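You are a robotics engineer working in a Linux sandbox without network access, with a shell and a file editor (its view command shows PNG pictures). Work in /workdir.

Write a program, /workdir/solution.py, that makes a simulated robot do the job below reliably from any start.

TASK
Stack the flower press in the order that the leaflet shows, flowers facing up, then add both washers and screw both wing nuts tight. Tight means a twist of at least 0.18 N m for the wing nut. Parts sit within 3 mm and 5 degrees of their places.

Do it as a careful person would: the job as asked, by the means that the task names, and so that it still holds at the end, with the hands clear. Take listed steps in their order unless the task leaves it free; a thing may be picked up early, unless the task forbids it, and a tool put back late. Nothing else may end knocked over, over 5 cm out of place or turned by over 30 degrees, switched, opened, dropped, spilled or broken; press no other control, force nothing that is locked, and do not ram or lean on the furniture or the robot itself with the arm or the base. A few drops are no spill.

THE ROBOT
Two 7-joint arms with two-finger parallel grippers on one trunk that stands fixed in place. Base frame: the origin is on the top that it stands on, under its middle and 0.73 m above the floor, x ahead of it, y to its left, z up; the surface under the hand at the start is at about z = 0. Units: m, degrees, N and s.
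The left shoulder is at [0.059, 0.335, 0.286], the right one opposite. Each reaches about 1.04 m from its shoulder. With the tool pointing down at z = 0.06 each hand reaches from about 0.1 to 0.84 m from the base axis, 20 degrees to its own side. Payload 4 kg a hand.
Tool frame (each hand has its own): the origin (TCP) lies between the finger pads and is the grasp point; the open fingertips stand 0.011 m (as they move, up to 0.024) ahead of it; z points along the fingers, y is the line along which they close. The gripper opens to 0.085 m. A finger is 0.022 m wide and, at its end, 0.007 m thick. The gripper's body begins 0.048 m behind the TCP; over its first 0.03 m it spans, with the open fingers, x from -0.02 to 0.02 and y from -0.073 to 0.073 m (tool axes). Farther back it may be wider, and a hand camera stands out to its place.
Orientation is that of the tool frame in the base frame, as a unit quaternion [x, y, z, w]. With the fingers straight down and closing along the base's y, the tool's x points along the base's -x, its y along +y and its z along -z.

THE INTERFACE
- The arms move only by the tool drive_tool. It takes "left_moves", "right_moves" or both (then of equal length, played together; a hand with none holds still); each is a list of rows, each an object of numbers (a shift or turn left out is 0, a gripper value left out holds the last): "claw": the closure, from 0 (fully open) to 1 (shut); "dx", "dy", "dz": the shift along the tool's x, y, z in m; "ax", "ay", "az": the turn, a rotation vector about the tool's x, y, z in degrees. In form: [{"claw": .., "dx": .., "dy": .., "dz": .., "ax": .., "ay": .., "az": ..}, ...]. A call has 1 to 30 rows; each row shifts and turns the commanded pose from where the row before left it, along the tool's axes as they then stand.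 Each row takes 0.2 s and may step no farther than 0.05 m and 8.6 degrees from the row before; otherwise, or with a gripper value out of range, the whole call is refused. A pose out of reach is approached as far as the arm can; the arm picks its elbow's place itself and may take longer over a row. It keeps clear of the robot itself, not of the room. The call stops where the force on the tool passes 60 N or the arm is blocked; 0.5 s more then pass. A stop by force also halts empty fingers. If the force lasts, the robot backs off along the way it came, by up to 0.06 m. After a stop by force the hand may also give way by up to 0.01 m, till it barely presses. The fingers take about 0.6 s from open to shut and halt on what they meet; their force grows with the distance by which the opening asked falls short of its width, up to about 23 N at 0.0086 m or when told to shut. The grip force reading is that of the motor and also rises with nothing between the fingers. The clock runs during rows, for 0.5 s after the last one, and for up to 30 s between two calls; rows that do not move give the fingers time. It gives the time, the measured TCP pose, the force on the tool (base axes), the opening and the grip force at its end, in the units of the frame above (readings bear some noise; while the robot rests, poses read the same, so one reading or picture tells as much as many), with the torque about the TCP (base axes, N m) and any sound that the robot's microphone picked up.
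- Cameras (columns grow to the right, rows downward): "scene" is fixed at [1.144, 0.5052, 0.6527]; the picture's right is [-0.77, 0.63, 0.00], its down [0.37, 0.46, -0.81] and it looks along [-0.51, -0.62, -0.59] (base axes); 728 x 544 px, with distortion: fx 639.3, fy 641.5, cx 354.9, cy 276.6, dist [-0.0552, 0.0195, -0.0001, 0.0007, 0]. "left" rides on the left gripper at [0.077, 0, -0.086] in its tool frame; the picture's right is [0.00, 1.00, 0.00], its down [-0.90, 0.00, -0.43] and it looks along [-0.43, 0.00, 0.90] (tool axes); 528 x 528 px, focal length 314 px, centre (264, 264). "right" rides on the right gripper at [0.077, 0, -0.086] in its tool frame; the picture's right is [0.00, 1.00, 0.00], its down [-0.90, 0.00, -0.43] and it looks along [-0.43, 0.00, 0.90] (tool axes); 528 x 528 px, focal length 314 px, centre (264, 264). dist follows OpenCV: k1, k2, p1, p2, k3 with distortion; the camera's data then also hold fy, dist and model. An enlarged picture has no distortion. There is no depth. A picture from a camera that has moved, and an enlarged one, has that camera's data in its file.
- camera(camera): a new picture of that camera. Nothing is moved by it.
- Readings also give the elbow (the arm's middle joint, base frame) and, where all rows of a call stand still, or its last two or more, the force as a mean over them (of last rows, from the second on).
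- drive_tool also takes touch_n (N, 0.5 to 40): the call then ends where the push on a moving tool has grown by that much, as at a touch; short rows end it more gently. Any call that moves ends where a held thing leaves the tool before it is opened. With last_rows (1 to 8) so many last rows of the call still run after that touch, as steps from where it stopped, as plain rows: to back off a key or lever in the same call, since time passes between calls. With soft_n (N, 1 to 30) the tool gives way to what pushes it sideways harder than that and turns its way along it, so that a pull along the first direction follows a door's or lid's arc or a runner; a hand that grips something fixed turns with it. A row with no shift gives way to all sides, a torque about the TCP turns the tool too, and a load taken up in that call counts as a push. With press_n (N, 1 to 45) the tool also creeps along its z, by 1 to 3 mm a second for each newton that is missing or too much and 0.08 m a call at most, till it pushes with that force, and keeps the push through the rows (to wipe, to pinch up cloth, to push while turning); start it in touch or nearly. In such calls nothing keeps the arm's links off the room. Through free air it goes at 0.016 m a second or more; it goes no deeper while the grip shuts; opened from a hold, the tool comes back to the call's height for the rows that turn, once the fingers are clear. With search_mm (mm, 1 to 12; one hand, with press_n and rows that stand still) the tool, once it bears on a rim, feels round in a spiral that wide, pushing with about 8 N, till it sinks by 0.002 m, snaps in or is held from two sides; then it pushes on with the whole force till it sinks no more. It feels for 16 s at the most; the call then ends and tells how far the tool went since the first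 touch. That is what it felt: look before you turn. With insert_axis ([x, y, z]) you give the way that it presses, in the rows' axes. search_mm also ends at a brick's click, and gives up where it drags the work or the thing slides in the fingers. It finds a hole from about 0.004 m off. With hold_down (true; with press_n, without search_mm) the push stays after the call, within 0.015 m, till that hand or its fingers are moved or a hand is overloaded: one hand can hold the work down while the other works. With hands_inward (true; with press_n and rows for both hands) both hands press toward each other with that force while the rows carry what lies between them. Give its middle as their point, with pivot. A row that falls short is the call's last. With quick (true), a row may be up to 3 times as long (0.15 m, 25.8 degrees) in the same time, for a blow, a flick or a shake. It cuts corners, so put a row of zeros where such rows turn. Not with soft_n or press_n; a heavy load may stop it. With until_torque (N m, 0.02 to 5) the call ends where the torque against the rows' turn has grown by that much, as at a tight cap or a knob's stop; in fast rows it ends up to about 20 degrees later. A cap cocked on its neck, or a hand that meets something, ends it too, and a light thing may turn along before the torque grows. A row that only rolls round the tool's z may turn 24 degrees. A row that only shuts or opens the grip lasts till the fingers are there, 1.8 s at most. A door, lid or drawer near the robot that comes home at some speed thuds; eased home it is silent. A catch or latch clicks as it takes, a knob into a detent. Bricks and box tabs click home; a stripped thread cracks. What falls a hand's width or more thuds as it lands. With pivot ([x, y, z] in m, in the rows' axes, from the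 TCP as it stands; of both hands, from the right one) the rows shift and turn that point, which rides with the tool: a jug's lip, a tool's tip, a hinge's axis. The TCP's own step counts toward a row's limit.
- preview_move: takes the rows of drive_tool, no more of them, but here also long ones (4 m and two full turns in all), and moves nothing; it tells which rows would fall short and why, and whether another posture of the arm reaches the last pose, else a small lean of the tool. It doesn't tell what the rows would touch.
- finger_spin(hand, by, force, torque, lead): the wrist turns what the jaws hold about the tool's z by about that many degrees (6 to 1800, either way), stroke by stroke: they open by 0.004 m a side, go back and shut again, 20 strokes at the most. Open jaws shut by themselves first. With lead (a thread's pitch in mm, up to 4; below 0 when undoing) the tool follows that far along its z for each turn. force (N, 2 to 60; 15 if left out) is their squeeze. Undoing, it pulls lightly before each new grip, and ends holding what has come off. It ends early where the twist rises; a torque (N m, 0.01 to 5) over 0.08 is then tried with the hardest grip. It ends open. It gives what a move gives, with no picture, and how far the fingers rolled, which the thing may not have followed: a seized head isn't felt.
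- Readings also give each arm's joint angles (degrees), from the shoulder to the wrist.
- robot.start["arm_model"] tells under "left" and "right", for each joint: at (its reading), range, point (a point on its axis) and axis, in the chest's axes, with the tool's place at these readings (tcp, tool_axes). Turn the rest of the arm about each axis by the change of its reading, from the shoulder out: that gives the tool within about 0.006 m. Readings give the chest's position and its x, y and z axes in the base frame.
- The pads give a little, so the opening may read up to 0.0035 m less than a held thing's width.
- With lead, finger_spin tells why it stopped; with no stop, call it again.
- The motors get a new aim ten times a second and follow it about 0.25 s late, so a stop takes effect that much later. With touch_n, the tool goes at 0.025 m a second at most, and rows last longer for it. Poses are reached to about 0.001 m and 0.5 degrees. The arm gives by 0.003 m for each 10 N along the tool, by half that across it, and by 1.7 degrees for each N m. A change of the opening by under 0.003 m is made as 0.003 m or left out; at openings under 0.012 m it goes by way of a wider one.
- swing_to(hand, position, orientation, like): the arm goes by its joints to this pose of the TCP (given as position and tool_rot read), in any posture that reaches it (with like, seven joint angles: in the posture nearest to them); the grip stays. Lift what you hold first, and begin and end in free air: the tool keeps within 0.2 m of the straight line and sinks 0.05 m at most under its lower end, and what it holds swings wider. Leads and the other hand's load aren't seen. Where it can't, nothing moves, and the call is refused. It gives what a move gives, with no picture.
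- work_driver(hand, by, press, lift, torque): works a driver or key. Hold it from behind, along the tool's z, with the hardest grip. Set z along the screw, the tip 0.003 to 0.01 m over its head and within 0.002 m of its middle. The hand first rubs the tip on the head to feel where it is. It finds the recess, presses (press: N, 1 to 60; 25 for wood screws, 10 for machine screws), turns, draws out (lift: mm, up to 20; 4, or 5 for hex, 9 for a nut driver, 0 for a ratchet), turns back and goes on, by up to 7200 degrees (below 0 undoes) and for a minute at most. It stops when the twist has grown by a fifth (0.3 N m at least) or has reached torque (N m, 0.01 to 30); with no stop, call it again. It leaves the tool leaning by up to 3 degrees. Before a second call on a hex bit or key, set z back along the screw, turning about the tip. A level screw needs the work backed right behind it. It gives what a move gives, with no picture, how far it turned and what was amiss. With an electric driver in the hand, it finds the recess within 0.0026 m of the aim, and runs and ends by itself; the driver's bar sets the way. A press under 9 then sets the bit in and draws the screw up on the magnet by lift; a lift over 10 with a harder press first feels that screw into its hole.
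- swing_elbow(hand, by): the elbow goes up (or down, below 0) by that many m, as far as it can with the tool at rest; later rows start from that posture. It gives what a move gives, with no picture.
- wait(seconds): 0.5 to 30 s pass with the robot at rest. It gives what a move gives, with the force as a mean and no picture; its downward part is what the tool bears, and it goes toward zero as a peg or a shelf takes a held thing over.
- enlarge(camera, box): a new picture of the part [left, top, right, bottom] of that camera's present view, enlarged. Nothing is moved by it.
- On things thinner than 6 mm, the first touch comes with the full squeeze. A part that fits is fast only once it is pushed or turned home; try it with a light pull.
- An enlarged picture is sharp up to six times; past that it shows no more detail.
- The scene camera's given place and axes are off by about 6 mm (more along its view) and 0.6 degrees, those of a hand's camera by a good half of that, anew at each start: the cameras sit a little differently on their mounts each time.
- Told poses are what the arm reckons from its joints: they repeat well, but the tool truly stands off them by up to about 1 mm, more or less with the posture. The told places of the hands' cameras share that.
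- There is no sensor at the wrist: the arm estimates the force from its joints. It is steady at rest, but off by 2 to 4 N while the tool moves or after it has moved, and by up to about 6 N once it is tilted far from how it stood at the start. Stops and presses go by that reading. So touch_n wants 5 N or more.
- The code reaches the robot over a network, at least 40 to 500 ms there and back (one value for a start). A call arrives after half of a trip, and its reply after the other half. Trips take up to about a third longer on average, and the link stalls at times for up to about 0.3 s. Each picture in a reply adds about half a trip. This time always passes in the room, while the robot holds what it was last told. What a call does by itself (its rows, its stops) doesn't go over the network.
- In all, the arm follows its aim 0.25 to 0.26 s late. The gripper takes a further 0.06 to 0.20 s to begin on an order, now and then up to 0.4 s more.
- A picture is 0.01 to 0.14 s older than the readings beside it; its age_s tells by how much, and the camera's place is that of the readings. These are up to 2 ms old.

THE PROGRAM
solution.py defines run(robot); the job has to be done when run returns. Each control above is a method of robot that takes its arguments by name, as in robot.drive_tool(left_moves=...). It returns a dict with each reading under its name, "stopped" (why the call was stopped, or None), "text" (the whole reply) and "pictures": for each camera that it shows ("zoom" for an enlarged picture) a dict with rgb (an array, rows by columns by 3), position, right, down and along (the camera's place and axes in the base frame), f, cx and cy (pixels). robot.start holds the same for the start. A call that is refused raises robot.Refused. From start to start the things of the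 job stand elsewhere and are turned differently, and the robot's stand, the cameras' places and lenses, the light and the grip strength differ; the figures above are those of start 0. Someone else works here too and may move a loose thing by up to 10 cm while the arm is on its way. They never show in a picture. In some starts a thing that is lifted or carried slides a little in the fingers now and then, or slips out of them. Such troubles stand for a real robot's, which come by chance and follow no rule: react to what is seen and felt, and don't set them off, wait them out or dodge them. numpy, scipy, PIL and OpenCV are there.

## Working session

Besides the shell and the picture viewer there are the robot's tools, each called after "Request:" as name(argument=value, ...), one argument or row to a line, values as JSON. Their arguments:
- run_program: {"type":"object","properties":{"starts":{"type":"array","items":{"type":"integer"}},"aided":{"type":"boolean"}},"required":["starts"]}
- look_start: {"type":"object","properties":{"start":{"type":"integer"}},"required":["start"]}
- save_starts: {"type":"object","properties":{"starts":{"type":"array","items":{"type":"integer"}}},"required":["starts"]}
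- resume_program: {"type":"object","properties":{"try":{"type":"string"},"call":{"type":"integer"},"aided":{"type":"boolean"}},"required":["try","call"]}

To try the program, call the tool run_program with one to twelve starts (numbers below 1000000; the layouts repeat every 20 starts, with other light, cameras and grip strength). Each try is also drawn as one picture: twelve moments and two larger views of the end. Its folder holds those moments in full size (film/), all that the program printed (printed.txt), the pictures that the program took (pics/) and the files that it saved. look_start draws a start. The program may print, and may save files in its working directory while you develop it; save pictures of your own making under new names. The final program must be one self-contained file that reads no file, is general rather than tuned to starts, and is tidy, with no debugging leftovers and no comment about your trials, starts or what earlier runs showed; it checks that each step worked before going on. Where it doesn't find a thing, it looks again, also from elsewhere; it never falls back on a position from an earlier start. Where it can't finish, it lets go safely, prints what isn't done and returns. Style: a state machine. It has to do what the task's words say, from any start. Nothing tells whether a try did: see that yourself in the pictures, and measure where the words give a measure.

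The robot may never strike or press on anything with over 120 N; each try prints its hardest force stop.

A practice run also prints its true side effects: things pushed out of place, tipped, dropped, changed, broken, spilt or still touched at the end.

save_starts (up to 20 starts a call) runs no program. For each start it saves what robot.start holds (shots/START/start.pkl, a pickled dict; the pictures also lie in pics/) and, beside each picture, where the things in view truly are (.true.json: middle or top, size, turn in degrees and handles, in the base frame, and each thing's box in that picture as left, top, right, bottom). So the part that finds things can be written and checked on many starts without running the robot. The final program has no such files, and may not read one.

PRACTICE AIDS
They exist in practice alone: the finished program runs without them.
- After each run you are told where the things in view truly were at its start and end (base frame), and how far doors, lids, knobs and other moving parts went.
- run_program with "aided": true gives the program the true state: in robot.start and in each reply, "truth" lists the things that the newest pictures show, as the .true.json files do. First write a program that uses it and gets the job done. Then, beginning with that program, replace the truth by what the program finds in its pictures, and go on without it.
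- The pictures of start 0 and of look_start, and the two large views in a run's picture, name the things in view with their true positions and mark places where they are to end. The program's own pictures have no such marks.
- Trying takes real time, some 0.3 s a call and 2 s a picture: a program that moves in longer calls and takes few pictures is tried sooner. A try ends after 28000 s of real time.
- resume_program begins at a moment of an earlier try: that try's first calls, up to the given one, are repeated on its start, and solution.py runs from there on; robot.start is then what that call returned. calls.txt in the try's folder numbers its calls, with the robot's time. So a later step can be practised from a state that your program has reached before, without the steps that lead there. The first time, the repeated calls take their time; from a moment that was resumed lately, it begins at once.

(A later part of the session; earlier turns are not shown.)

```bash
cd /workdir; ls; wc -l dev/p*.py solution.py; cat dev/ed.py; cat build.sh
```

```text
__pycache__
build.sh
dev
dev_ctx11
dev_ctx12a
dev_ctx12b
dev_ctx13
dev_ctx14
dev_ctx15
dev_ctx3
dev_ctx4
dev_ctx5
dev_ctx6
dev_ctx7
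dev_ctx8
dev_ctx9
emb.sh
final.py
final_v1.py
final_v2.py
lg.sh
mont.py
pics
res.sh
res2.sh
runs
shots
sm.sh
solution.py
start0
summ.py
t.py
v
   133 dev/p1_geometry.py
   262 dev/p2_vision.py
   526 dev/p3_parts.py
   460 dev/p4_arm.py
  1137 dev/p5_job.py
  2476 solution.py
  4994 total
def sub(f,a,b,n=1):
    s=open(f).read(); assert s.count(a)>=1,(f,a); assert n==0 or s.count(a)==n,(f,a,s.count(a)); open(f,'w').write(s.replace(a,b))
p1,p2,p3,p4,p5=['dev/p1_geometry.py','dev/p2_vision.py','dev/p3_parts.py','dev/p4_arm.py','dev/p5_job.py']
#!/bin/sh
cd /workdir; cat dev/p[0-9]*.py "$@" > solution.py; python3 -m py_compile solution.py
```

```bash
cd /workdir; sed -n 1,420p dev/p5_job.py
```

```text
# ---------------------------------------------------------------- grips

FINGER_WIDTH = 0.022
LEANS = (0, 10, -10, 20, -18, 28, 36, 44)
PLATE_OPENING = 0.070
WASHER_OPENING = 0.026
CORNER_LEAN = 46
DRAG_LENGTH = 0.024
NUT_OPENING = 0.042
HUB_OPENING = 0.028
HUB_WIDTHS = (0.011, 0.0148)
NUT_VIEW_Z = CARRY_Z + 0.006


@dataclass
class Plan:
    """One way for an arm to do a step: the poses that it has to take, and what comes after it."""
    arm: Arm
    poses: list
    opening: float
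    cost: float = 0.0
    part: Part = None
    then: object = None


def pose_for(in_hand, goal):
    """The pose that brings a frame which rides with the tool as near as can be to a goal frame."""
    azimuth, lean = pose_of(goal @ invert(in_hand))[3:]
    return pose_with(in_hand[:3, 3], goal[:3, 3], azimuth, lean)


def lean_to_level(in_hand):
    """The lean at which the z axis of a frame that rides with the tool points up."""
    return float(np.degrees(np.arctan2(in_hand[0, 2], -in_hand[2, 2])))


def over(pose):
    return raised(pose, max(CARRY_Z, pose[2] + 0.06))


def pinch(place, lowest, width, azimuth, lean=0.0):
    """The pose that brings the fingertips, closed to a width, to a place but no lower than a height."""
    z = max(place[2], lowest + 0.009 * abs(np.sin(np.radians(lean))))
    return pose_with((0, 0, fingertip_reach(width)), at_height(place, z), azimuth, lean)


def lowest_fingertip(pose, width):
    return apply(tool_frame(pose), box_corners((-0.009, 0.009), [0], [fingertip_reach(width)]))[:, 2].min()


def finger_prints(pose, opening, width):
    """Points that the fingertips sweep as they close from an opening to a width."""
    xs, ys = FINGER_WIDTH * np.linspace(-0.5, 0.5, 5), np.linspace(width / 2 + 0.003, opening / 2 + 0.007, 4)
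    return apply(tool_frame(pose), box_corners(xs, [*ys, *-ys], [fingertip_reach(width)]))


def plate_grip(plate, floor, azimuth, lean, offset=0.0, overhang=0.0045):
    """The pose in which the fingertips take a plate by its long edges and reach a little below it."""
    thickness, sag = THICKNESS[plate.kind], max(abs(plate.frame[2, 1]) * PLATE_SIZE[1] / 2 - 0.001, 0.0)
    spare = np.clip(plate.centre[2] - sag - thickness - floor - 0.0045, -0.0005, 0.0025)
    place = apply(plate.frame, (offset, 0, -min(thickness + overhang, 0.0095))) - sag * UP
    return pinch(place, floor + spare, PLATE_SIZE[1], azimuth, lean)


def lies_bare(washer, floor):
    return tilt_of(washer.frame) < 12 and washer.centre[2] < floor + WASHER_THICKNESS + 0.002


def washer_grips(washer, floor):
    """Poses in which the fingers take a washer by its rim, each with the lean that then holds it level.

    On a rail the fingertips reach down past it. If it leans they stand beside what it leans on.
    If it lies bare on the floor only their sharp corners get a hold on it.
    """
    width, tilt = 2 * WASHER_RADIUS, tilt_of(washer.frame)
    if lies_bare(washer, floor):
        corner = np.array([-FINGER_WIDTH / 2, 0.0, fingertip_reach(width)])
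        return [(pose_with(corner, at_height(washer.centre + 0.0005 * heading(azimuth), floor), azimuth, lean), lean)
                for azimuth in range(0, 360, 10) for lean in (CORNER_LEAN, CORNER_LEAN - 9)]
    if tilt >= 12:
        downhill = bearing(washer.frame[:3, 2])
        place = at_height(washer.centre + 0.008 * heading(downhill), floor + 0.001)
        return [(pinch(place, 0.0, width, downhill + turn), lean) for turn, lean in ((0, tilt), (180, -tilt))]
    return [(pinch(washer.centre - 0.005 * UP, floor - 0.0005, width, azimuth, lean), lean)
            for azimuth in range(0, 360, 10) for lean in (0, 10, -10, 20, 30)]


def press_viewpoints(centre, azimuth, lean, asides=(0.07, -0.07), depths=(0.10, 0.085)):
    """Poses from which the camera sees both bolts past the fingers and what they hold."""
    x, middle = 0.045 + 0.0005 * min(lean, 0), at_height(centre, BOLT_TOP_Z)
    poses = np.array([pose_with((x, aside, depth), middle, azimuth, lean) for aside in asides for depth in depths])
    poses[:, 2] = np.maximum(poses[:, 2], CARRY_Z)
    return poses


def bolt_poses(top, point_in_tool, azimuth, lean):
    """The pose from which a held point and a bolt's top are both seen, and the one that joins them."""
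    viewpoint = pose_with(point_in_tool, top + 0.02 * UP - 0.028 * heading(azimuth), azimuth, lean)
    return [raised(viewpoint, max(viewpoint[2], CARRY_Z)), pose_with(point_in_tool, top, azimuth, lean)]


# ---------------------------------------------------------------- the job

STROKE_STEP = 22.5
FREE_TURN = 2000.0
CAUGHT_HEIGHT = 0.0038
LOW_HEIGHT = -0.0012
TIGHTENING_STEPS = (30.0, 6.0)
HOLDING_SPOTS = np.array([(-0.028, 0.0, 0.0), (-0.034, 0.014, 0.0), (-0.034, -0.014, 0.0)])
HOLDING_LEANS = (-60, -55, -50, -45, -40, -30, 40, 50, 60, 70)
HOLDING_FORCE = 25.0
TIGHT_OPENING = 0.0146
TIGHT_TWIST = 0.85
EASED_BY = 2.5
WORKING_DRIFT = (0.02, 12.0)
FINAL_DRIFT = (0.003, 2.0)
MOST_STEPS = 18
MOST_SETBACKS = 10
MOST_STATES = 120


class Job:
    """The state machine. Each state is a method that does one thing, checks it, and gives the next state.

    next_step starts one of these chains, each of which leads back to it:
        getting ready   find_workplace > read_leaflet, locate_press > calibrate, search
        a plate         take_plate > thread_plate > check_stack
        a washer        take_washer (> drag_washer) > lift_washer > thread_washer > check_washer
        a nut           take_nut (> stand_nut or shift_nut) > lift_nut > start_nut > screw_nut
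                        > check_press > hold_press > tighten_nut > check_nut
        tidying         put_down, straighten_press
    A setback leads to recover and revisit_press. The last state is finish.
    """

    def __init__(self, robot):
        self.robot, self.room = robot, Room()
        self.arms = [Arm(robot, side, self.room) for side in ("left", "right")]
        self.arm, self.to_calibrate = self.arms[1], list(self.arms)
        self.overview = None
        self.steps, self.done = [], 0
        self.loose, self.false_leads, self.vacated, self.holds_tried = [], [], [], []
        self.nut_heights, self.tight_at, self.turned = {}, {}, 0.0
        self.search_places = [0.0, 0.22, -0.22]
        self.mishap, self.press_home, self.press_in_doubt = None, None, False
        self.setbacks = self.misses = self.states_run = 0
        self.random, self.whim = np.random.default_rng(0), np.zeros(4)

    def run(self, state):
        while state is not None:
            note_state(self, state)
            try:
                state = state()
            except (Setback, self.robot.Refused) as setback:
                print(f"Setback: {setback}.")
                self.setbacks += 1
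                self.whim = self.random.normal(0.0, 0.1 * min(self.setbacks, 3), 4)
                state = self.recover
            self.states_run += 1
            if state is not None and (self.setbacks > MOST_SETBACKS or self.states_run > MOST_STATES):
                state = self.finish

    # -- progress: a step is a kind of part and, for washers and nuts, the bolt (1 or -1) that it goes on

    @property
    def wanted(self):
        return self.steps[self.done][0]

    @property
    def end(self):
        return self.steps[self.done][1]

    @property
    def stacked(self):
        return ["base"] + [kind for kind, _ in self.steps[:self.done] if kind in KIT]

    @property
    def bolt(self):
        return bolt_top(self.room.press, self.end)

    @property
    def seat(self):
        """Height of a washer's top on the lid, where a nut comes to rest."""
        return self.room.stack_top + WASHER_THICKNESS

    def step_done(self):
        self.room.stack_top += THICKNESS.get(self.wanted, 0.0)
        self.done += 1
        self.setbacks = self.misses = self.states_run = 0
        self.mishap, self.false_leads, self.holds_tried, self.whim = None, [], [], np.zeros(4)
        note('STEP DONE', self.done, dump(self))
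        return self.next_step

    # -- choosing and moving

    def best(self, plans, least_ease=-0.3):
        """The plan that an arm takes best, and its merit. After a setback a whim favours other ways than before."""
        best, best_merit = None, -np.inf
        for plan in sorted(plans, key=lambda plan: plan.cost):
            azimuth, lean = plan.poses[0][3:]
            cost = plan.cost + self.whim @ (plan.arm.outward, *heading(azimuth)[:2], lean / 30)
            cost += 0.06 * (plan.arm is not self.arm) + abs(wrap(azimuth - plan.arm.pose[3])) / 4000
            if 0.7 - cost > best_merit:
                ease = plan.arm.ease(plan.poses, plan.opening).min()
                merit = min(ease, 0.7) - cost - 3.0 * (ease < 0)
                if ease > least_ease and merit > best_merit:
                    best, best_merit = plan, merit
        return best, best_merit

    def choose(self, plans):
        plan, _ = self.best(plans)
        if plan is None:
            raise Setback("no arm can get there")
        note('plan', plan.arm.side, plan.poses[0], _)
        return plan

    def go(self, plan):
        """Take a plan's first pose, with the other arm out of the way unless it holds the press."""
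        self.arm = plan.arm
        for other in self.arms:
            if self.room.holder is None and (other is not self.arm or other.is_twisted()):
                other.park()
        self.arm.travel(plan.poses[0], None if self.arm.load else plan.opening)
        return plan

    def look_over(self, spot):
        """A picture of the ground around a spot."""
        across, middle, plans = bearing(self.room.board[:3, 1]), self.room.board[:3, 3], []
        for arm, turn, lean, pull in itertools.product(self.arms, range(0, 360, 30), (0, 12, 25), (0, 0.25, 0.5)):
            pose = pose_with((0, 0, 0.25), at_height(spot + pull * (middle - spot), BOARD_Z), across + turn, lean)
            plans.append(Plan(arm, [pose], FULL_OPENING, abs(wrap(turn, 180)) / 200 + lean / 100 + 2 * pull))
        return self.go(self.choose(plans)).arm.look()

    # -- keeping track of the parts

    def in_stock(self):
        return [part for part in self.loose if part.kind == self.wanted]

    def cover_of(self, plate):
        return next((other for other in self.loose
                     if other is not plate and other.kind == plate.under and plate.overlap(other, 0.004)[0] > 0), None)

    def stack_overlap(self, plate):
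        return plate.overlap(Part("base", self.room.press), 0.01)[0]

    def plates_in(self, view, spot, size):
        """Loose plates; after setbacks they are sought at more heights and farther from the board."""
        levels = (0.018, 0.027) + ((0.011, 0.04, 0.055, 0.07, 0.085) if self.setbacks else ())
        reach = 0.12 if self.setbacks > 1 else 0.04
        return [plate for plate in measure_plates(view, spot, size, levels, self.room.board)
                if plate.kind != "base" and not (plate.kind == self.stacked[-1] and self.stack_overlap(plate) > 0.7)
                and plate.centre[2] > -0.008 and board_margin(self.room.board, plate.centre) > -reach]

    def small_parts_in(self, view, spot, size):
        """Loose washers or nuts, whichever are wanted, on the board and on the lid."""
        nut_finder = partial(find_nuts, least_brass=FAINT_BRASS if self.setbacks > 2 else CLEAR_BRASS)
        finder, z = (nut_finder, BOARD_Z) if self.wanted == "nut" else (find_washers, RAIL_Z)
        stack, *posts = self.room.press_bodies()
        region = rigid(self.room.board[:3, :3], at_height(spot, z))
        found = finder(view.without(stack, *posts), region, (size, size))
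        if not self.setbacks:
            return [part for part in found if board_margin(self.room.board, part.centre) > 0]
        on_lid = finder(view, self.room.on_press(self.room.stack_top), PLATE_SIZE)
        bolts = [bolt_top(self.room.press, end) for end in (1, -1)]
        return found + [part for part in on_lid if min(gap(part.centre, bolt) for bolt in bolts) > 0.011]

    def take_stock(self, view, spot, size):
        """Note the loose parts of the sort now wanted that a picture shows around a spot."""
        found = (self.plates_in if self.wanted in KIT else self.small_parts_in)(view, spot, size)
        found = [part for part in found if all(gap(part.centre, lead) > 0.02 for lead in self.false_leads)]
        for part in found:
            part.view = view
        self.loose = found + [old for old in self.loose
                              if not any(new.kind == old.kind and gap(new.centre, old.centre) < 0.02 for new in found)]
        note('stock', stock_text(found))
        return found

    def approach(self, plan, tolerance):
        """Go over a part and look at it again; gives it as it lies now, or None if it is no longer there."""
        old = self.go(plan).part
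        self.loose.remove(old)
        for part in self.take_stock(self.arm.look(), old.centre, 0.26):
            if part.kind == old.kind and gap(part.centre, old.centre) < tolerance:
                return part
        self.mishap, self.misses = old.centre, self.misses + 1
        if self.misses % 3 == 0:
            raise Setback(f"the {old.kind} is not where it was seen")
        return None

    def dismiss(self, part):
        """What did not stand a close look is passed over until a search finds nothing else."""
        self.loose.remove(part)
        self.false_leads.append(part.centre)
        return self.next_step

    def ground_around(self, part):
        """How much room there is at points beside a part, as a function."""
        if part.view is None:
            return self.room.to_press
        ground = Ground(part.view.without(part.corners(0.002), *self.room.press_bodies()), self.room.board)
        return lambda points: np.minimum(ground.clearance(points), self.room.to_press(points) - 0.003)

    def pick_up(self, part, least, most):
        self.arm.grasp(part, least, most)
        self.loose.remove(part)
        self.arm.lift()

    def update_load(self, zoom, frame, support):
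        """Note how a small part sits in the hand. A picture tells little of height, so what was known counts too."""
        load = self.arm.load
        note('in hand', slip_text(zoom.tool @ load.frame, frame), support)
        if support < 0.6:
            raise Setback(f"the {load.part.kind} cannot be made out in the hand")
        known, seen = (zoom.tool @ load.frame)[2, 3], frame[2, 3]
        frame = zoom.settle(frame, (known + seen) / 2, 0.0 if self.setbacks % 2 else 0.001)
        load.frame = invert(zoom.tool) @ frame

    def sight_press(self, view):
        """Update the press's place from the plate that is on top of it; False if the picture does not show that."""
        known = self.room.board if self.room.press is None else self.room.press
        slack = 0.013 if self.arm.mount is None or "lid" in self.stacked else 0.004
        tops = [plate for plate in measure_plates(view, known[:3, 3], 0.45, [self.room.stack_top], self.room.board)
                if plate.kind == self.stacked[-1] and abs(plate.centre[2] - self.room.stack_top) < slack]
        if tops:
            top, yaw = min(tops, key=lambda plate: gap(plate.centre, known[:3, 3])), bearing(known[:3, 0])
            self.room.press = level_frame(at_height(top.centre, BOARD_Z), yaw + wrap(top.yaw - yaw, 180))
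            note('press', top.centre, top.yaw)
        return bool(tops)

    def sight_bolts(self, view):
        """Update the press's place from both bolts; gives the sightings (view, end, pixel)."""
        sightings, tops = [], []
        if self.arm.mount is None:
            radius, scales, slack = 0.022, (0.93, 0.98, 1.03, 1.08), 0.015
        else:
            radius, scales, slack = 0.01, (1.0,), 0.0025
        for end in (1, -1):
            guess = bolt_top(self.room.press, end)
            zoom = self.arm.look_closely(guess, radius + 0.006)
            tops.append(find_bolt(zoom, guess, radius, scales) if view.sees(guess)[0] else None)
            if tops[-1] is None:
                raise Setback("the bolts are not in sight")
            sightings.append((zoom, end, zoom.project(tops[-1])))
        if abs(gap(*tops) - 2 * HOLE_X) > slack:
            raise Setback("what was seen are not the two bolts")
        note('bolts', (press_between(tops) - self.room.press)[:2, 3] * 1000, gap(*tops) * 1000, bearing(tops[0] - tops[1]))
        self.room.press = press_between(tops)
        return sightings

    def sight_bolt(self, zoom):
        """Update the place of the bolt now worked on; False if the picture does not show its top."""
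        top = find_bolt(zoom, self.bolt, 0.009)
        if top is not None:
            note('bolt', (top - self.bolt)[:2] * 1000)
            self.room.press = translated(self.room.press, top - self.bolt)
        return top is not None

    # -- states: getting ready

    def next_step(self):
        if not self.steps:
            return self.find_workplace
        if self.press_is_astray() and self.setbacks < 2 and not self.press_in_doubt:
            return self.straighten_press
        if self.done == len(self.steps):
            return self.finish
        if self.to_calibrate or self.press_in_doubt:
            return self.locate_press
        if self.wanted == "nut" and self.end in self.nut_heights:
            return self.revisit_press
        if not self.in_stock():
            return self.search
        return {"washer": self.take_washer, "nut": self.take_nut}.get(self.wanted, self.take_plate)

    def find_workplace(self):
        """Find the board and the leaflet from the fixed camera or, failing that, from a raised hand."""
        for arm in self.arms:
            arm.park(swing=True)
        self.room.board = None
        if self.setbacks % 3 == 2:
            self.arm.travel(np.array([0.5, 0.1 * self.arm.outward, 0.4, 0.0, 15.0]))
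            self.overview = self.arm.look()
        else:
            self.overview = View(self.robot.camera(camera="scene")["pictures"]["scene"])
        self.room.board = find_board(self.overview)
        self.room.leaflet = find_leaflet(self.overview, self.room.board)
        if self.setbacks % 3 == 1:
            corners = apply(leaflet_sheet(self.room.leaflet), rectangle_outline(LEAFLET_SIZE)[0])
            zoom = self.robot.enlarge(camera="scene", box=box_around(self.overview, corners, 0.02))["pictures"]["zoom"]
            self.plan_steps(read_order(View(zoom), self.room.leaflet))
            return self.next_step
        return self.read_leaflet

    def read_leaflet(self):
        """Read the leaflet from close by, and correct by its place what was found from afar."""
        leaflet = self.room.leaflet
        target, facing = apply(leaflet_sheet(leaflet), leaflet_cell(2)), bearing(-leaflet[:3, 1])
        plans = []
        for arm, distance, turn, lean in itertools.product(self.arms, (0.31, 0.35), (0, 15, -15), (0, -10, -20, -30)):
            pose = pose_with(apply(arm.camera_in_tool, distance * UP), target, facing + turn, lean)
            plans.append(Plan(arm, [pose], FULL_OPENING, abs(turn) / 100 + abs(lean + 5) / 100))
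        view = self.go(self.choose(plans)).arm.look()
        leaflet, support = fit_leaflet(view, leaflet, (0.03, 0.03, 0.004, 0.005, 0.005, 0.03),
                                       (0.04, 0.025, 0.012, 0.004))
        note('leaflet', (leaflet - self.room.leaflet)[:3, 3] * 1000, leaflet[:3, 3], bearing(leaflet[:3, 0]), support)
        if support < 0.7:
            raise Setback("the leaflet is not in sight")
        order = read_order(view, leaflet)
        seen, _ = fit_leaflet(self.overview, self.room.leaflet, (0.03, 0.03, 0.03, 0.012, 0.012, 0.012), (0.005, 0.003))
        self.overview.mount = invert(self.overview.told) @ leaflet @ invert(seen) @ self.overview.frame
        self.room.board, self.room.leaflet = find_board(self.overview), leaflet
        note('board', self.room.board[:3, 3], bearing(self.room.board[:3, 0]), order)
        self.plan_steps(order)
        return self.next_step

    def plan_steps(self, order):
        self.steps = [(kind, 0) for kind in order] + [("washer", 1), ("washer", -1), ("nut", 1), ("nut", -1)]

    def locate_press(self):
        """Find the press from above; a plate that has fallen across it is taken off first."""
        spot = (self.room.board if self.room.press is None else self.room.press)[:3, 3]
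```

```bash
cd /workdir; sed -n 420,800p dev/p5_job.py
```

```text
        spot = (self.room.board if self.room.press is None else self.room.press)[:3, 3]
        view = self.look_over(spot)
        found = self.sight_press(view)
        if self.room.press is not None:
            self.take_stock(view, spot, 0.5)
            covered = self.wanted in KIT and any(self.stack_overlap(plate) > 0 for plate in self.in_stock())
            if covered and not self.to_calibrate:
                return self.take_plate
        if not found:
            raise Setback("the press is not in sight")
        self.press_in_doubt = False
        return self.calibrate if self.to_calibrate else self.revisit_press if self.setbacks else self.next_step

    def calibrate(self):
        """Find where a hand's camera sits by looking at the bolts from several sides."""
        arm = self.arm if self.arm in self.to_calibrate else self.to_calibrate[0]
        centre, along = self.room.press[:3, 3], bearing(self.room.press[:3, 0])
        plans = []
        for turn, depth in zip((0, 90, 180, 270), 2 * (0.11, 0.07)):
            plans.append(self.best([Plan(arm, press_viewpoints(centre, along + turn + slack, lean, [0.0], [depth]),
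                                         FULL_OPENING, abs(lean) / 100 + abs(slack) / 400)
                                    for slack in (0, 25, -25) for lean in LEANS], 0.0)[0])
        plans = sorted(filter(None, plans), key=lambda plan: arm.posture(plan.poses[0])[0][6])
        if len(plans) >= 2 and self.setbacks < MOST_SETBACKS - 3:
            sightings = []
            for plan in plans[::1 if arm.read("joint angles")[6] < 0 else -1]:
                sightings += self.sight_bolts(self.go(plan).arm.look())
            mount, press, miss = fit_mount(sightings, self.room.press)
            note('calibrated', arm.side, mount[:3, 3] * 1000, np.degrees(cv2.Rodrigues(mount[:3, :3])[0].ravel()), miss * 1000, len(sightings), press[:2, 3], bearing(press[:3, 0]), arm.gains)
            if miss > 0.001:
                raise Setback("the sightings of the bolts do not agree")
            arm.mount, self.room.press = mount, press
        self.to_calibrate.remove(arm)
        return self.calibrate if self.to_calibrate else self.next_step

    def search(self):
        """Look over the board, part by part, until the wanted part is found."""
        aside = (0.0, 0.0, -0.13, 0.1)[self.setbacks % 4]
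        mishap, self.mishap = self.mishap, None
        for look in range(0 if mishap is not None and board_margin(self.room.board, mishap) > -0.1 else 1, 4):
            if look:
                self.search_places.append(self.search_places.pop(0))
            spot = apply(self.room.board, (self.search_places[0] * (1 + 3 * abs(aside)), aside, 0)) if look else mishap
            self.take_stock(self.look_over(spot), spot, 0.5)
            if self.in_stock():
                return self.next_step
        self.false_leads.clear()
        lid = next((part for part in self.loose if part.kind == "lid"), None)
        if lid is None or self.setbacks % 3:
            raise Setback(f"no {self.wanted} is in sight")
        self.loose.append(Part(self.wanted, translated(lid.frame, -THICKNESS["lid"] * UP), under="lid"))
        return self.take_plate

    # -- states: the plates

    def stack_goals(self, kind):
        """Where a plate goes on the press, as (frame, cost); the prints are all to point one way."""
        top = self.room.stack_top + THICKNESS[kind]
        either_way = kind == "spacer" or not set(self.stacked) & set(FLOWERS)
        return [(self.room.on_press(top), 0.0), (self.room.on_press(top, 180.0), 0.0 if either_way else 2.0)]

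    def rail_goals(self, kind):
        """Free places on the rails, as (frame, cost); best are those from which the press is easily reached."""
        goals = []
        for place in self.vacated:
            plate = Part(kind, translated(place, THICKNESS[kind] * UP))
            if not any(other.kind in KIT and plate.overlap(other, 0.02)[0] > 0 for other in self.loose):
                for turn in (0.0, 180.0):
                    turned = Part(kind, plate.frame @ level_frame(0 * UP, turn))
                    goals.append((turned.frame, min(0.7 - self.best(self.stacking_plans(turned))[1], 6.0)))
        return goals

    def carrying_plans(self, plate, goals, then):
        floor = self.room.floor_under(plate.centre)
        for arm, side, lean in itertools.product(self.arms, (0, 180), LEANS):
            grip = plate_grip(plate, floor, plate.yaw + side, lean)
            for goal, cost in goals:
                laid = pose_for(invert(tool_frame(grip)) @ plate.frame, goal)
                yield Plan(arm, [over(grip), grip, moved(laid, 0.005 * UP), raised(laid, CARRY_Z)], PLATE_OPENING,
                           cost + abs(lean) / 60 + 0.1 * (lean < 0), plate, then)

    def stacking_plans(self, plate):
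        """A plate that lies on or against the press goes before others of its kind."""
        for plan in self.carrying_plans(plate, self.stack_goals(plate.kind), self.thread_plate):
            if plan.arm.mount is not None:
                viewpoints = press_viewpoints(self.room.press[:3, 3], *plan.poses[2][3:])
                plan.poses.append(viewpoints[plan.arm.ease(viewpoints, PLATE_OPENING).argmax()])
                plan.cost += 0.5 * max(1.7 - plate.score, 0.0) + abs(plate.frame[2, 1])
                plan.cost -= 5.0 * (self.stack_overlap(plate) > 0)
                yield plan

    def take_plate(self):
        """Take the next plate, or first one that lies on it; one that is far from the press is laid nearer."""
        plans = [plan for plate in self.in_stock() if not self.cover_of(plate) for plan in self.stacking_plans(plate)]
        if self.best(plans)[1] < -1.0:
            for plate in self.in_stock():
                plate = self.cover_of(plate) or plate
                goals = [(goal, cost + 1.0) for goal, cost in self.rail_goals(plate.kind)]
                plans += self.carrying_plans(plate, goals, self.put_down)
        plan = self.choose(plans)
        plate = self.approach(plan, 0.015)
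        if plate is None or self.cover_of(plate) or abs(wrap(plate.yaw - plan.part.yaw, 180)) > 15:
            return self.next_step
        arm, floor, room_at = self.arm, self.room.floor_under(plate.centre), self.ground_around(plate)
        azimuth, lean = plan.poses[1][3] + wrap(plate.yaw - plan.poses[1][3], 180), plan.poses[1][4]
        grips = [plate_grip(plate, floor, azimuth, lean, offset) for offset in (0.0, 0.012, -0.012, 0.024, -0.024)]
        clear = [grip for grip in grips if room_at(finger_prints(grip, PLATE_OPENING, PLATE_SIZE[1])).min() > 0.001]
        grip = clear[0] if clear else plate_grip(plate, floor, azimuth, lean, overhang=0.0)
        note('grip', grip, len(clear), gap(grip, grips[0]))
        arm.move(moved(grip, 0.022 * UP))
        if not arm.move(grip, touch_n=6):
            arm.move(moved(arm.pose, 0.0035 * UP))
        if abs(plate.centre[2] - THICKNESS[plate.kind] - RAIL_Z) < 0.002 and tilt_of(plate.frame) < 2.5:
            self.vacated.append(level_frame(at_height(plate.centre, RAIL_Z), plate.yaw))
        self.pick_up(plate, PLATE_SIZE[1] - 0.004, PLATE_SIZE[1] + 0.003)
        return plan.then

    def miss_at_hole(self):
        """How far the bolt under the camera stands off its hole in the held plate, if it can be seen through it."""
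        arm, eye = self.arm, (self.arm.frame @ self.arm.camera_in_tool)[:3, 3]
        hole = min(apply(arm.frame @ arm.load.frame, HOLES - THICKNESS[self.wanted] * UP), key=partial(gap, eye))
        zoom = arm.look_closely(hole, 0.008)
        top, score = seek(zoom, ring_outline(BOLT_FLAT_RADIUS), at_height(hole, BOLT_TOP_Z), 0.002, 0.0001)
        note('miss', (top - hole) * 1000, score, gap(hole, eye))
        return at_height(top - hole, 0.0) * (score > 0.55 and gap(hole, eye) < 0.05)

    def thread_plate(self):
        """Measure the bolts and the plate in the hand from one place, then lower the plate over the bolts.

        A plate that is held so askew that it would jam on them is laid down flat first.
        """
        arm, load, room = self.arm, self.arm.load, self.room
        thickness, spread = THICKNESS[self.wanted], (0.006, 0.002, 0.004, 0.03, 0.1, 0.03)
        plans = []
        for goal, cost in self.stack_goals(self.wanted):
            laid = pose_for(load.frame, goal)
            plans += [Plan(arm, [viewpoint, moved(laid, 0.005 * UP), raised(laid, CARRY_Z)], PLATE_OPENING, cost)
                      for viewpoint in press_viewpoints(room.press[:3, 3], *laid[3:])]
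        view = self.go(self.choose(plans)).arm.look()
        self.sight_bolts(view)
        frame = find_held_plate(view, view.tool @ load.frame, spread)
        holes = [hole for hole in apply(frame, HOLES) if view.sees(hole)[0]]
        frame, support = fit_plate(view, frame, spread, [arm.look_closely(hole, 0.012) for hole in holes])
        note('in hand', slip_text(view.tool @ load.frame, frame), support)
        if support < 0.7:
            raise Setback(f"the {self.wanted} cannot be made out in the hand")
        load.frame = invert(view.tool) @ frame
        if thickness * abs(frame[2, 1]) > 0.0011:
            return self.put_down
        turn = 0.0 if frame[:3, 0] @ room.press[:3, 0] > 0 else 180.0
        above = pose_for(load.frame, room.on_press(BOLT_TOP_Z + thickness + 0.002, turn))
        aim, free = arm.close_in(above), False
        for attempt in range(2):
            miss = self.miss_at_hole()
            if attempt or np.linalg.norm(miss) > 0.0004:
                above, aim = moved(above, miss), moved(aim, miss)
                arm.play(arm.rows_to(moved(aim, 0.003 * UP), aim))
            free = arm.move(moved(aim, -0.007 * UP), touch_n=12) and arm.pose[2] < aim[2] - 0.0048
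            rep(arm, 'entry')
            if free:
                break
        view = arm.look()
        frame, _ = fit_plate(view, view.tool @ load.frame, spread)
        note('entered', slip_text(view.tool @ load.frame, frame), _)
        load.frame = invert(view.tool) @ frame
        if not free or apply(frame, HOLES - thickness * UP)[:, 2].max() > BOLT_TOP_Z - 0.0018:
            raise Setback(f"the {self.wanted} did not go over the bolts")
        tips = lowest_fingertip(above, PLATE_SIZE[1])
        arm.move(moved(above, (room.stack_top + 0.001 - min(tips, BOLT_TOP_Z + 0.001)) * UP), touch_n=6)
        rep(arm, 'down')
        arm.release(PLATE_OPENING, CARRY_Z + 0.012)
        return self.check_stack

    def check_stack(self):
        """Tell from the top of the stack whether the next plate is on it."""
        view, room = self.arm.look(), self.room
        for kind, z in ((self.wanted, room.stack_top + THICKNESS[self.wanted]), (self.stacked[-1], room.stack_top)):
            frame, support = fit_plate(view, room.on_press(z), (0.003, 0.003, 0.005, 0.03, 0.05, 0.03))
            seen, turn = name_plate(view, frame, board_colour_in(view, room.board))
            note('top', kind, seen, turn, slip_text(room.on_press(z), frame), support)
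            misfit = max(tilt_of(frame) / 2.5, np.linalg.norm((frame - room.on_press(z))[:3, 3]) / 0.004)
            allowed = min(1.0 + 0.2 * self.setbacks, 2.0) if kind == self.wanted else 2.0
            if seen != kind or support < 0.6 or misfit > allowed:
                continue
            if kind != self.wanted:
                return self.search
            if kind in FLOWERS and not set(self.stacked) & set(FLOWERS):
                room.press = room.on_press(BOARD_Z, turn)
            if kind == "lid":
                self.press_home = room.press
            return self.step_done()
        self.setbacks += 1
        return self.locate_press

    # -- states: the washers

    def washer_plans(self, washer):
        """Ways to lift a washer, or to draw one that lies bare to where there is room for that."""
        floor, room_at, width = self.room.floor_under(washer.centre), self.ground_around(washer), 2 * WASHER_RADIUS
        grips, bare = washer_grips(washer, floor), lies_bare(washer, floor)
        for arm, lean in itertools.product(self.arms, {lean for _, lean in grips}):
            at_bolt = self.best([Plan(arm, bolt_poses(self.bolt, 0.019 * UP, azimuth, lean), WASHER_OPENING)
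                                 for azimuth in range(0, 360, 30)], 0.05)[0]
            for grip in [grip for grip, level in grips if level == lean and arm.mount is not None]:
                stance = pinch(washer.centre, 0.0, width, grip[3]) if bare else grip
                room = np.where(floor > BOARD_Z, 1.0, room_at(finger_prints(stance, WASHER_OPENING, width)))
                cost = abs(lean - bare * CORNER_LEAN) / 60 + 5.0 * (at_bolt is None) - washer.score
                cost += 2.0 * (room < 0.001).any() + 4 * np.maximum(1 - room / 0.008, 0).mean()
                yield Plan(arm, [over(grip), grip], WASHER_OPENING, cost, washer, self.lift_washer)
        if not bare or floor != BOARD_Z:
            return
        for arm, way, turn in itertools.product(self.arms, range(0, 360, 15), (90, -90)):
            track = washer.centre + np.outer(np.linspace(0.004, 0.004 + DRAG_LENGTH, 4), heading(way))
            grip = pinch(track[0], 0.0, 0.0, way + turn)
            room = np.minimum(room_at(track), board_margin(self.room.board, track))
            cost = 1.5 + 60 * np.maximum(np.linspace(0.013, 0.03, 4) - room, 0).sum()
            yield Plan(arm, [over(grip), grip], 0.0, cost - washer.score, washer, self.drag_washer)

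    def take_washer(self):
        """Measure a washer from close by and again from over its grip, then bring the fingers down."""
        plans = [plan for part in self.in_stock() for plan in self.washer_plans(part)]
        washer = self.approach(self.choose(plans), 0.015)
        if washer is None:
            return self.next_step
        zooms, floor = [], self.room.floor_under(washer.centre)
        for _ in range(2):
            zooms.insert(0, self.arm.look_closely(washer.centre, 0.02))
            washer.frame, support = measure_washer(zooms, washer.centre, floor)
            note('washer', washer.centre * 1000, tilt_of(washer.frame), bearing(washer.frame[:3, 2]), support)
            if support < 0.6:
                return self.dismiss(washer)
            plan = self.go(self.choose(self.washer_plans(washer)))
        arm, grip, bare = self.arm, plan.poses[1], lies_bare(washer, floor)
        aim = arm.close_in(moved(grip, 0.008 * UP), (0.012, 0.0))
        if not arm.move(moved(aim, -(0.014 if bare else 0.008) * UP), touch_n=6):
            if arm.pose[2] > grip[2] + 0.005:
                raise Setback("the fingers met something beside the washer")
            arm.move(moved(arm.pose, (-0.003 if bare else 0.001) * UP))
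        slope = np.arcsin(washer.frame[:3, 2] @ heading(grip[3]))
        washer.frame = level_frame(washer.centre, grip[3]) @ nudge([0, 0, 0, 0, slope, 0])
        self.loose.sort(key=lambda part: part is not washer)
        return plan.then

    def drag_washer(self):
        """Draw the washer along under the shut fingertips, to the side on which they bear on it."""
        arm, washer, across = self.arm, self.loose[0], self.arm.frame[:3, 1]
        shift = at_height(across, 0.0) * np.copysign(DRAG_LENGTH, (arm.pose[:3] - washer.centre) @ across)
        arm.move(moved(pose_of(arm.aim), shift), stride=0.006)
        rep(arm, 'dragged')
        arm.release(0.0, CARRY_Z)
        washer.frame = translated(washer.frame, shift)
        return self.take_washer

    def lift_washer(self):
        self.pick_up(self.loose[0], 2 * WASHER_RADIUS - 0.004, 2 * WASHER_RADIUS + 0.0015)
        return self.thread_washer

    def thread_washer(self):
        """Measure the bolt and the washer in the hand from one place, then lower the washer over the bolt."""
        arm, load = self.arm, self.arm.load
        plans = [Plan(arm, bolt_poses(self.bolt, load.frame[:3, 3], azimuth, lean_to_level(load.frame) + slack),
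                      WASHER_OPENING, abs(slack) / 20)
                 for azimuth in arm.pose[3] + np.arange(0, 360, 15) for slack in (0, 10, -10)]
        viewpoint = self.go(self.choose(plans)).poses[0]
        zoom = arm.look_closely([self.bolt, apply(arm.frame, load.frame[:3, 3])], 0.014)
        if not self.sight_bolt(zoom):
            raise Setback("the bolt is not in sight")
        self.update_load(zoom, *find_held_washer(zoom, load.frame))
        lean = viewpoint[4] + np.clip(lean_to_level(load.frame) - viewpoint[4], -15, 15)
        above = pose_with(load.frame[:3, 3], self.bolt + (WASHER_THICKNESS + 0.002) * UP, viewpoint[3], lean)
        aim = arm.close_in(above, (0.008, 0.004, 0.0))
        depth = np.clip(lowest_fingertip(arm.pose, 2 * WASHER_RADIUS) - self.room.stack_top - 0.0005, 0.006, 0.009)
        arm.move(moved(aim, -depth * UP), touch_n=6)
        rep(arm, 'entered')
        if arm.pose[2] > aim[2] - 0.005:
            arm.feel_for_hole()
            rep(arm, 'felt')
        held = apply(arm.frame, load.frame[:3, 3])
        zoom = arm.look_closely(held, 0.016)
        self.sight_bolt(zoom)
        frame, support = find_held_washer(zoom, load.frame)
        miss = gap(zoom.at_level(frame[:3, 3], held[2]), self.bolt)
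        note('over the bolt', miss * 1000, held[2] * 1000, support)
        if support < 0.6 or miss > 0.0025 or held[2] > BOLT_TOP_Z:
            raise Setback("the washer did not go over the bolt")
        arm.release(WASHER_OPENING, CARRY_Z)
        arm.move(viewpoint)
        return self.check_washer

    def check_washer(self):
        zoom = self.arm.look_closely(self.bolt - 0.005 * UP, 0.02)
        if not self.sight_bolt(zoom):
            self.setbacks += 1
            return self.locate_press
        place, score = seek(zoom, ring_outline(WASHER_RADIUS), at_height(self.bolt, self.seat), 0.004, 0.00015)
        note('washer on the lid', (place - self.bolt)[:2] * 1000, score)
        if score > 0.5 and gap(place, self.bolt) < 0.002:
            return self.step_done()
        self.setbacks += 1
        return self.search

    # -- states: the wing nuts

    def stroke_plans(self, arm, azimuths, sweeps=(180.0,)):
        """Ways to turn the nut on the bolt: the poses are one above it, then those of a stroke."""
        if arm.mount is None or arm is self.room.holder:
            return
        place = at_height(self.bolt, self.seat + 0.0025)
        for azimuth, sweep in itertools.product(azimuths, sweeps):
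            turns = np.arange(0.0, sweep + 1, STROKE_STEP)
            poses = [pinch(place, 0.0, 2 * HUB_RADIUS, azimuth - turn) for turn in turns]
            wrist = np.abs(arm.posture(np.array(poses))[0][:, 6] - 15).max()
            cost = (180 - sweep) / 60 + max(wrist - 95, 0) / 150
            yield Plan(arm, [raised(poses[0], NUT_VIEW_Z), *poses], NUT_OPENING, cost)

    def go_over_nut(self):
        plans = [plan for arm in self.arms for plan in self.stroke_plans(arm, range(0, 360, 20), (180.0, 90.0))]
        self.go(self.choose(plans))

    def nut_plans(self, nut):
        """Ways to lift a nut that stands, to stand up one that lies, or to move one to where there is room for that."""
        floor, room_at, corners = self.room.floor_under(nut.centre), self.ground_around(nut), nut.corners()
        axis, standing = heading(bearing(nut.frame[:3, 2])), tilt_of(nut.frame) < 15
        landing = nut.centre - np.outer((0.008, 0.018, 0.028), axis)
        landing_room = min(room_at(landing).min(), board_margin(self.room.board, landing).min() - 0.008)
        room_to_stand = floor == BOARD_Z and landing_room > 0.008

        def plan(arm, grip, opening, width, cost, then):
            tight = room_at(finger_prints(grip, opening, width)) < 0.002
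            cost += 2.5 * tight.any() + 4 * tight.mean() - nut.score
            return Plan(arm, [over(grip), grip], opening, cost, nut, then)

        for arm in self.arms:
            can_screw = self.best(self.stroke_plans(arm, range(0, 360, 20)), 0.0)[0] is not None
            for turn in (0, 180):
                if standing and can_screw:
                    grip = pinch(at_height(nut.centre, floor + 0.003), 0.0, 2 * HUB_RADIUS, nut.yaw + turn)
                    yield plan(arm, grip, HUB_OPENING, 2 * HUB_RADIUS, 0.0, self.lift_nut)
                elif not standing and room_to_stand:
                    place = at_height(apply(nut.frame, WING_TIP * UP) - 0.008 * axis, floor + 0.0012)
                    grip = pinch(place, 0.0, 2 * WING_RADIUS, bearing(axis) + turn)
                    yield plan(arm, grip, NUT_OPENING, 2 * HUB_RADIUS, 0.0 if can_screw else 0.3, self.stand_nut)
            for turn, lean in itertools.product(range(0, 360, 15), (0, 15, -15)):
                extent = (corners - nut.centre) @ heading(nut.yaw + turn + 90)
                place = at_height(nut.centre + heading(nut.yaw + turn + 90) * (extent.min() + extent.max()) / 2, 0.0)
                grip = pinch(place, floor + 0.001, np.ptp(extent), nut.yaw + turn, lean)
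                cost = 1.2 + 0.5 * abs(np.sin(np.radians(2 * turn))) + abs(lean) / 50
                yield plan(arm, grip, np.ptp(extent) + 0.009, np.ptp(extent), cost, self.shift_nut)

    def take_nut(self):
        """Measure a loose nut from close by and bring the open fingers down beside it."""
        nut = self.approach(self.choose([plan for part in self.in_stock() for plan in self.nut_plans(part)]), 0.035)
        if nut is None:
            return self.next_step
        arm, floor = self.arm, self.room.floor_under(nut.centre)
        frame, support = measure_nut(arm.look_closely(nut.centre, 0.03), at_height(nut.centre, floor))
        note('nut', nut_middle(frame), bearing(frame[:3, 0]), tilt_of(frame), frame[2, 0], support)
        if support < 0.6:
            return self.dismiss(nut)
        nut.frame = frame
        plan = self.choose(self.nut_plans(nut))
        if plan.arm is not arm:
            return self.take_nut
        grip = self.go(plan).poses[1]
        aim = arm.close_in(moved(grip, 0.02 * UP), (0.006, 0.0))
        if not arm.move(moved(aim, -0.02 * UP), touch_n=5):
            if arm.pose[2] > grip[2] + 0.004:
                raise Setback("the fingers met something beside the nut")
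            arm.move(moved(arm.pose, 0.001 * UP))
        self.loose.sort(key=lambda part: part is not nut)
        return plan.then

    def stand_nut(self):
        """Fingers that close slowly on the wings of a lying nut wedge it up onto its hub."""
        arm, grip = self.arm, pose_of(self.arm.aim)
        arm.play(arm.rows_open(0.034, 0.030, 0.026, 0.022, 0.018))
        arm.move(moved(grip, 0.005 * UP))
        arm.play(arm.rows_open(0.0))
        rep(arm, 'wedged')
        arm.play(arm.rows_open(0.017))
        arm.release(NUT_OPENING, CARRY_Z)
```

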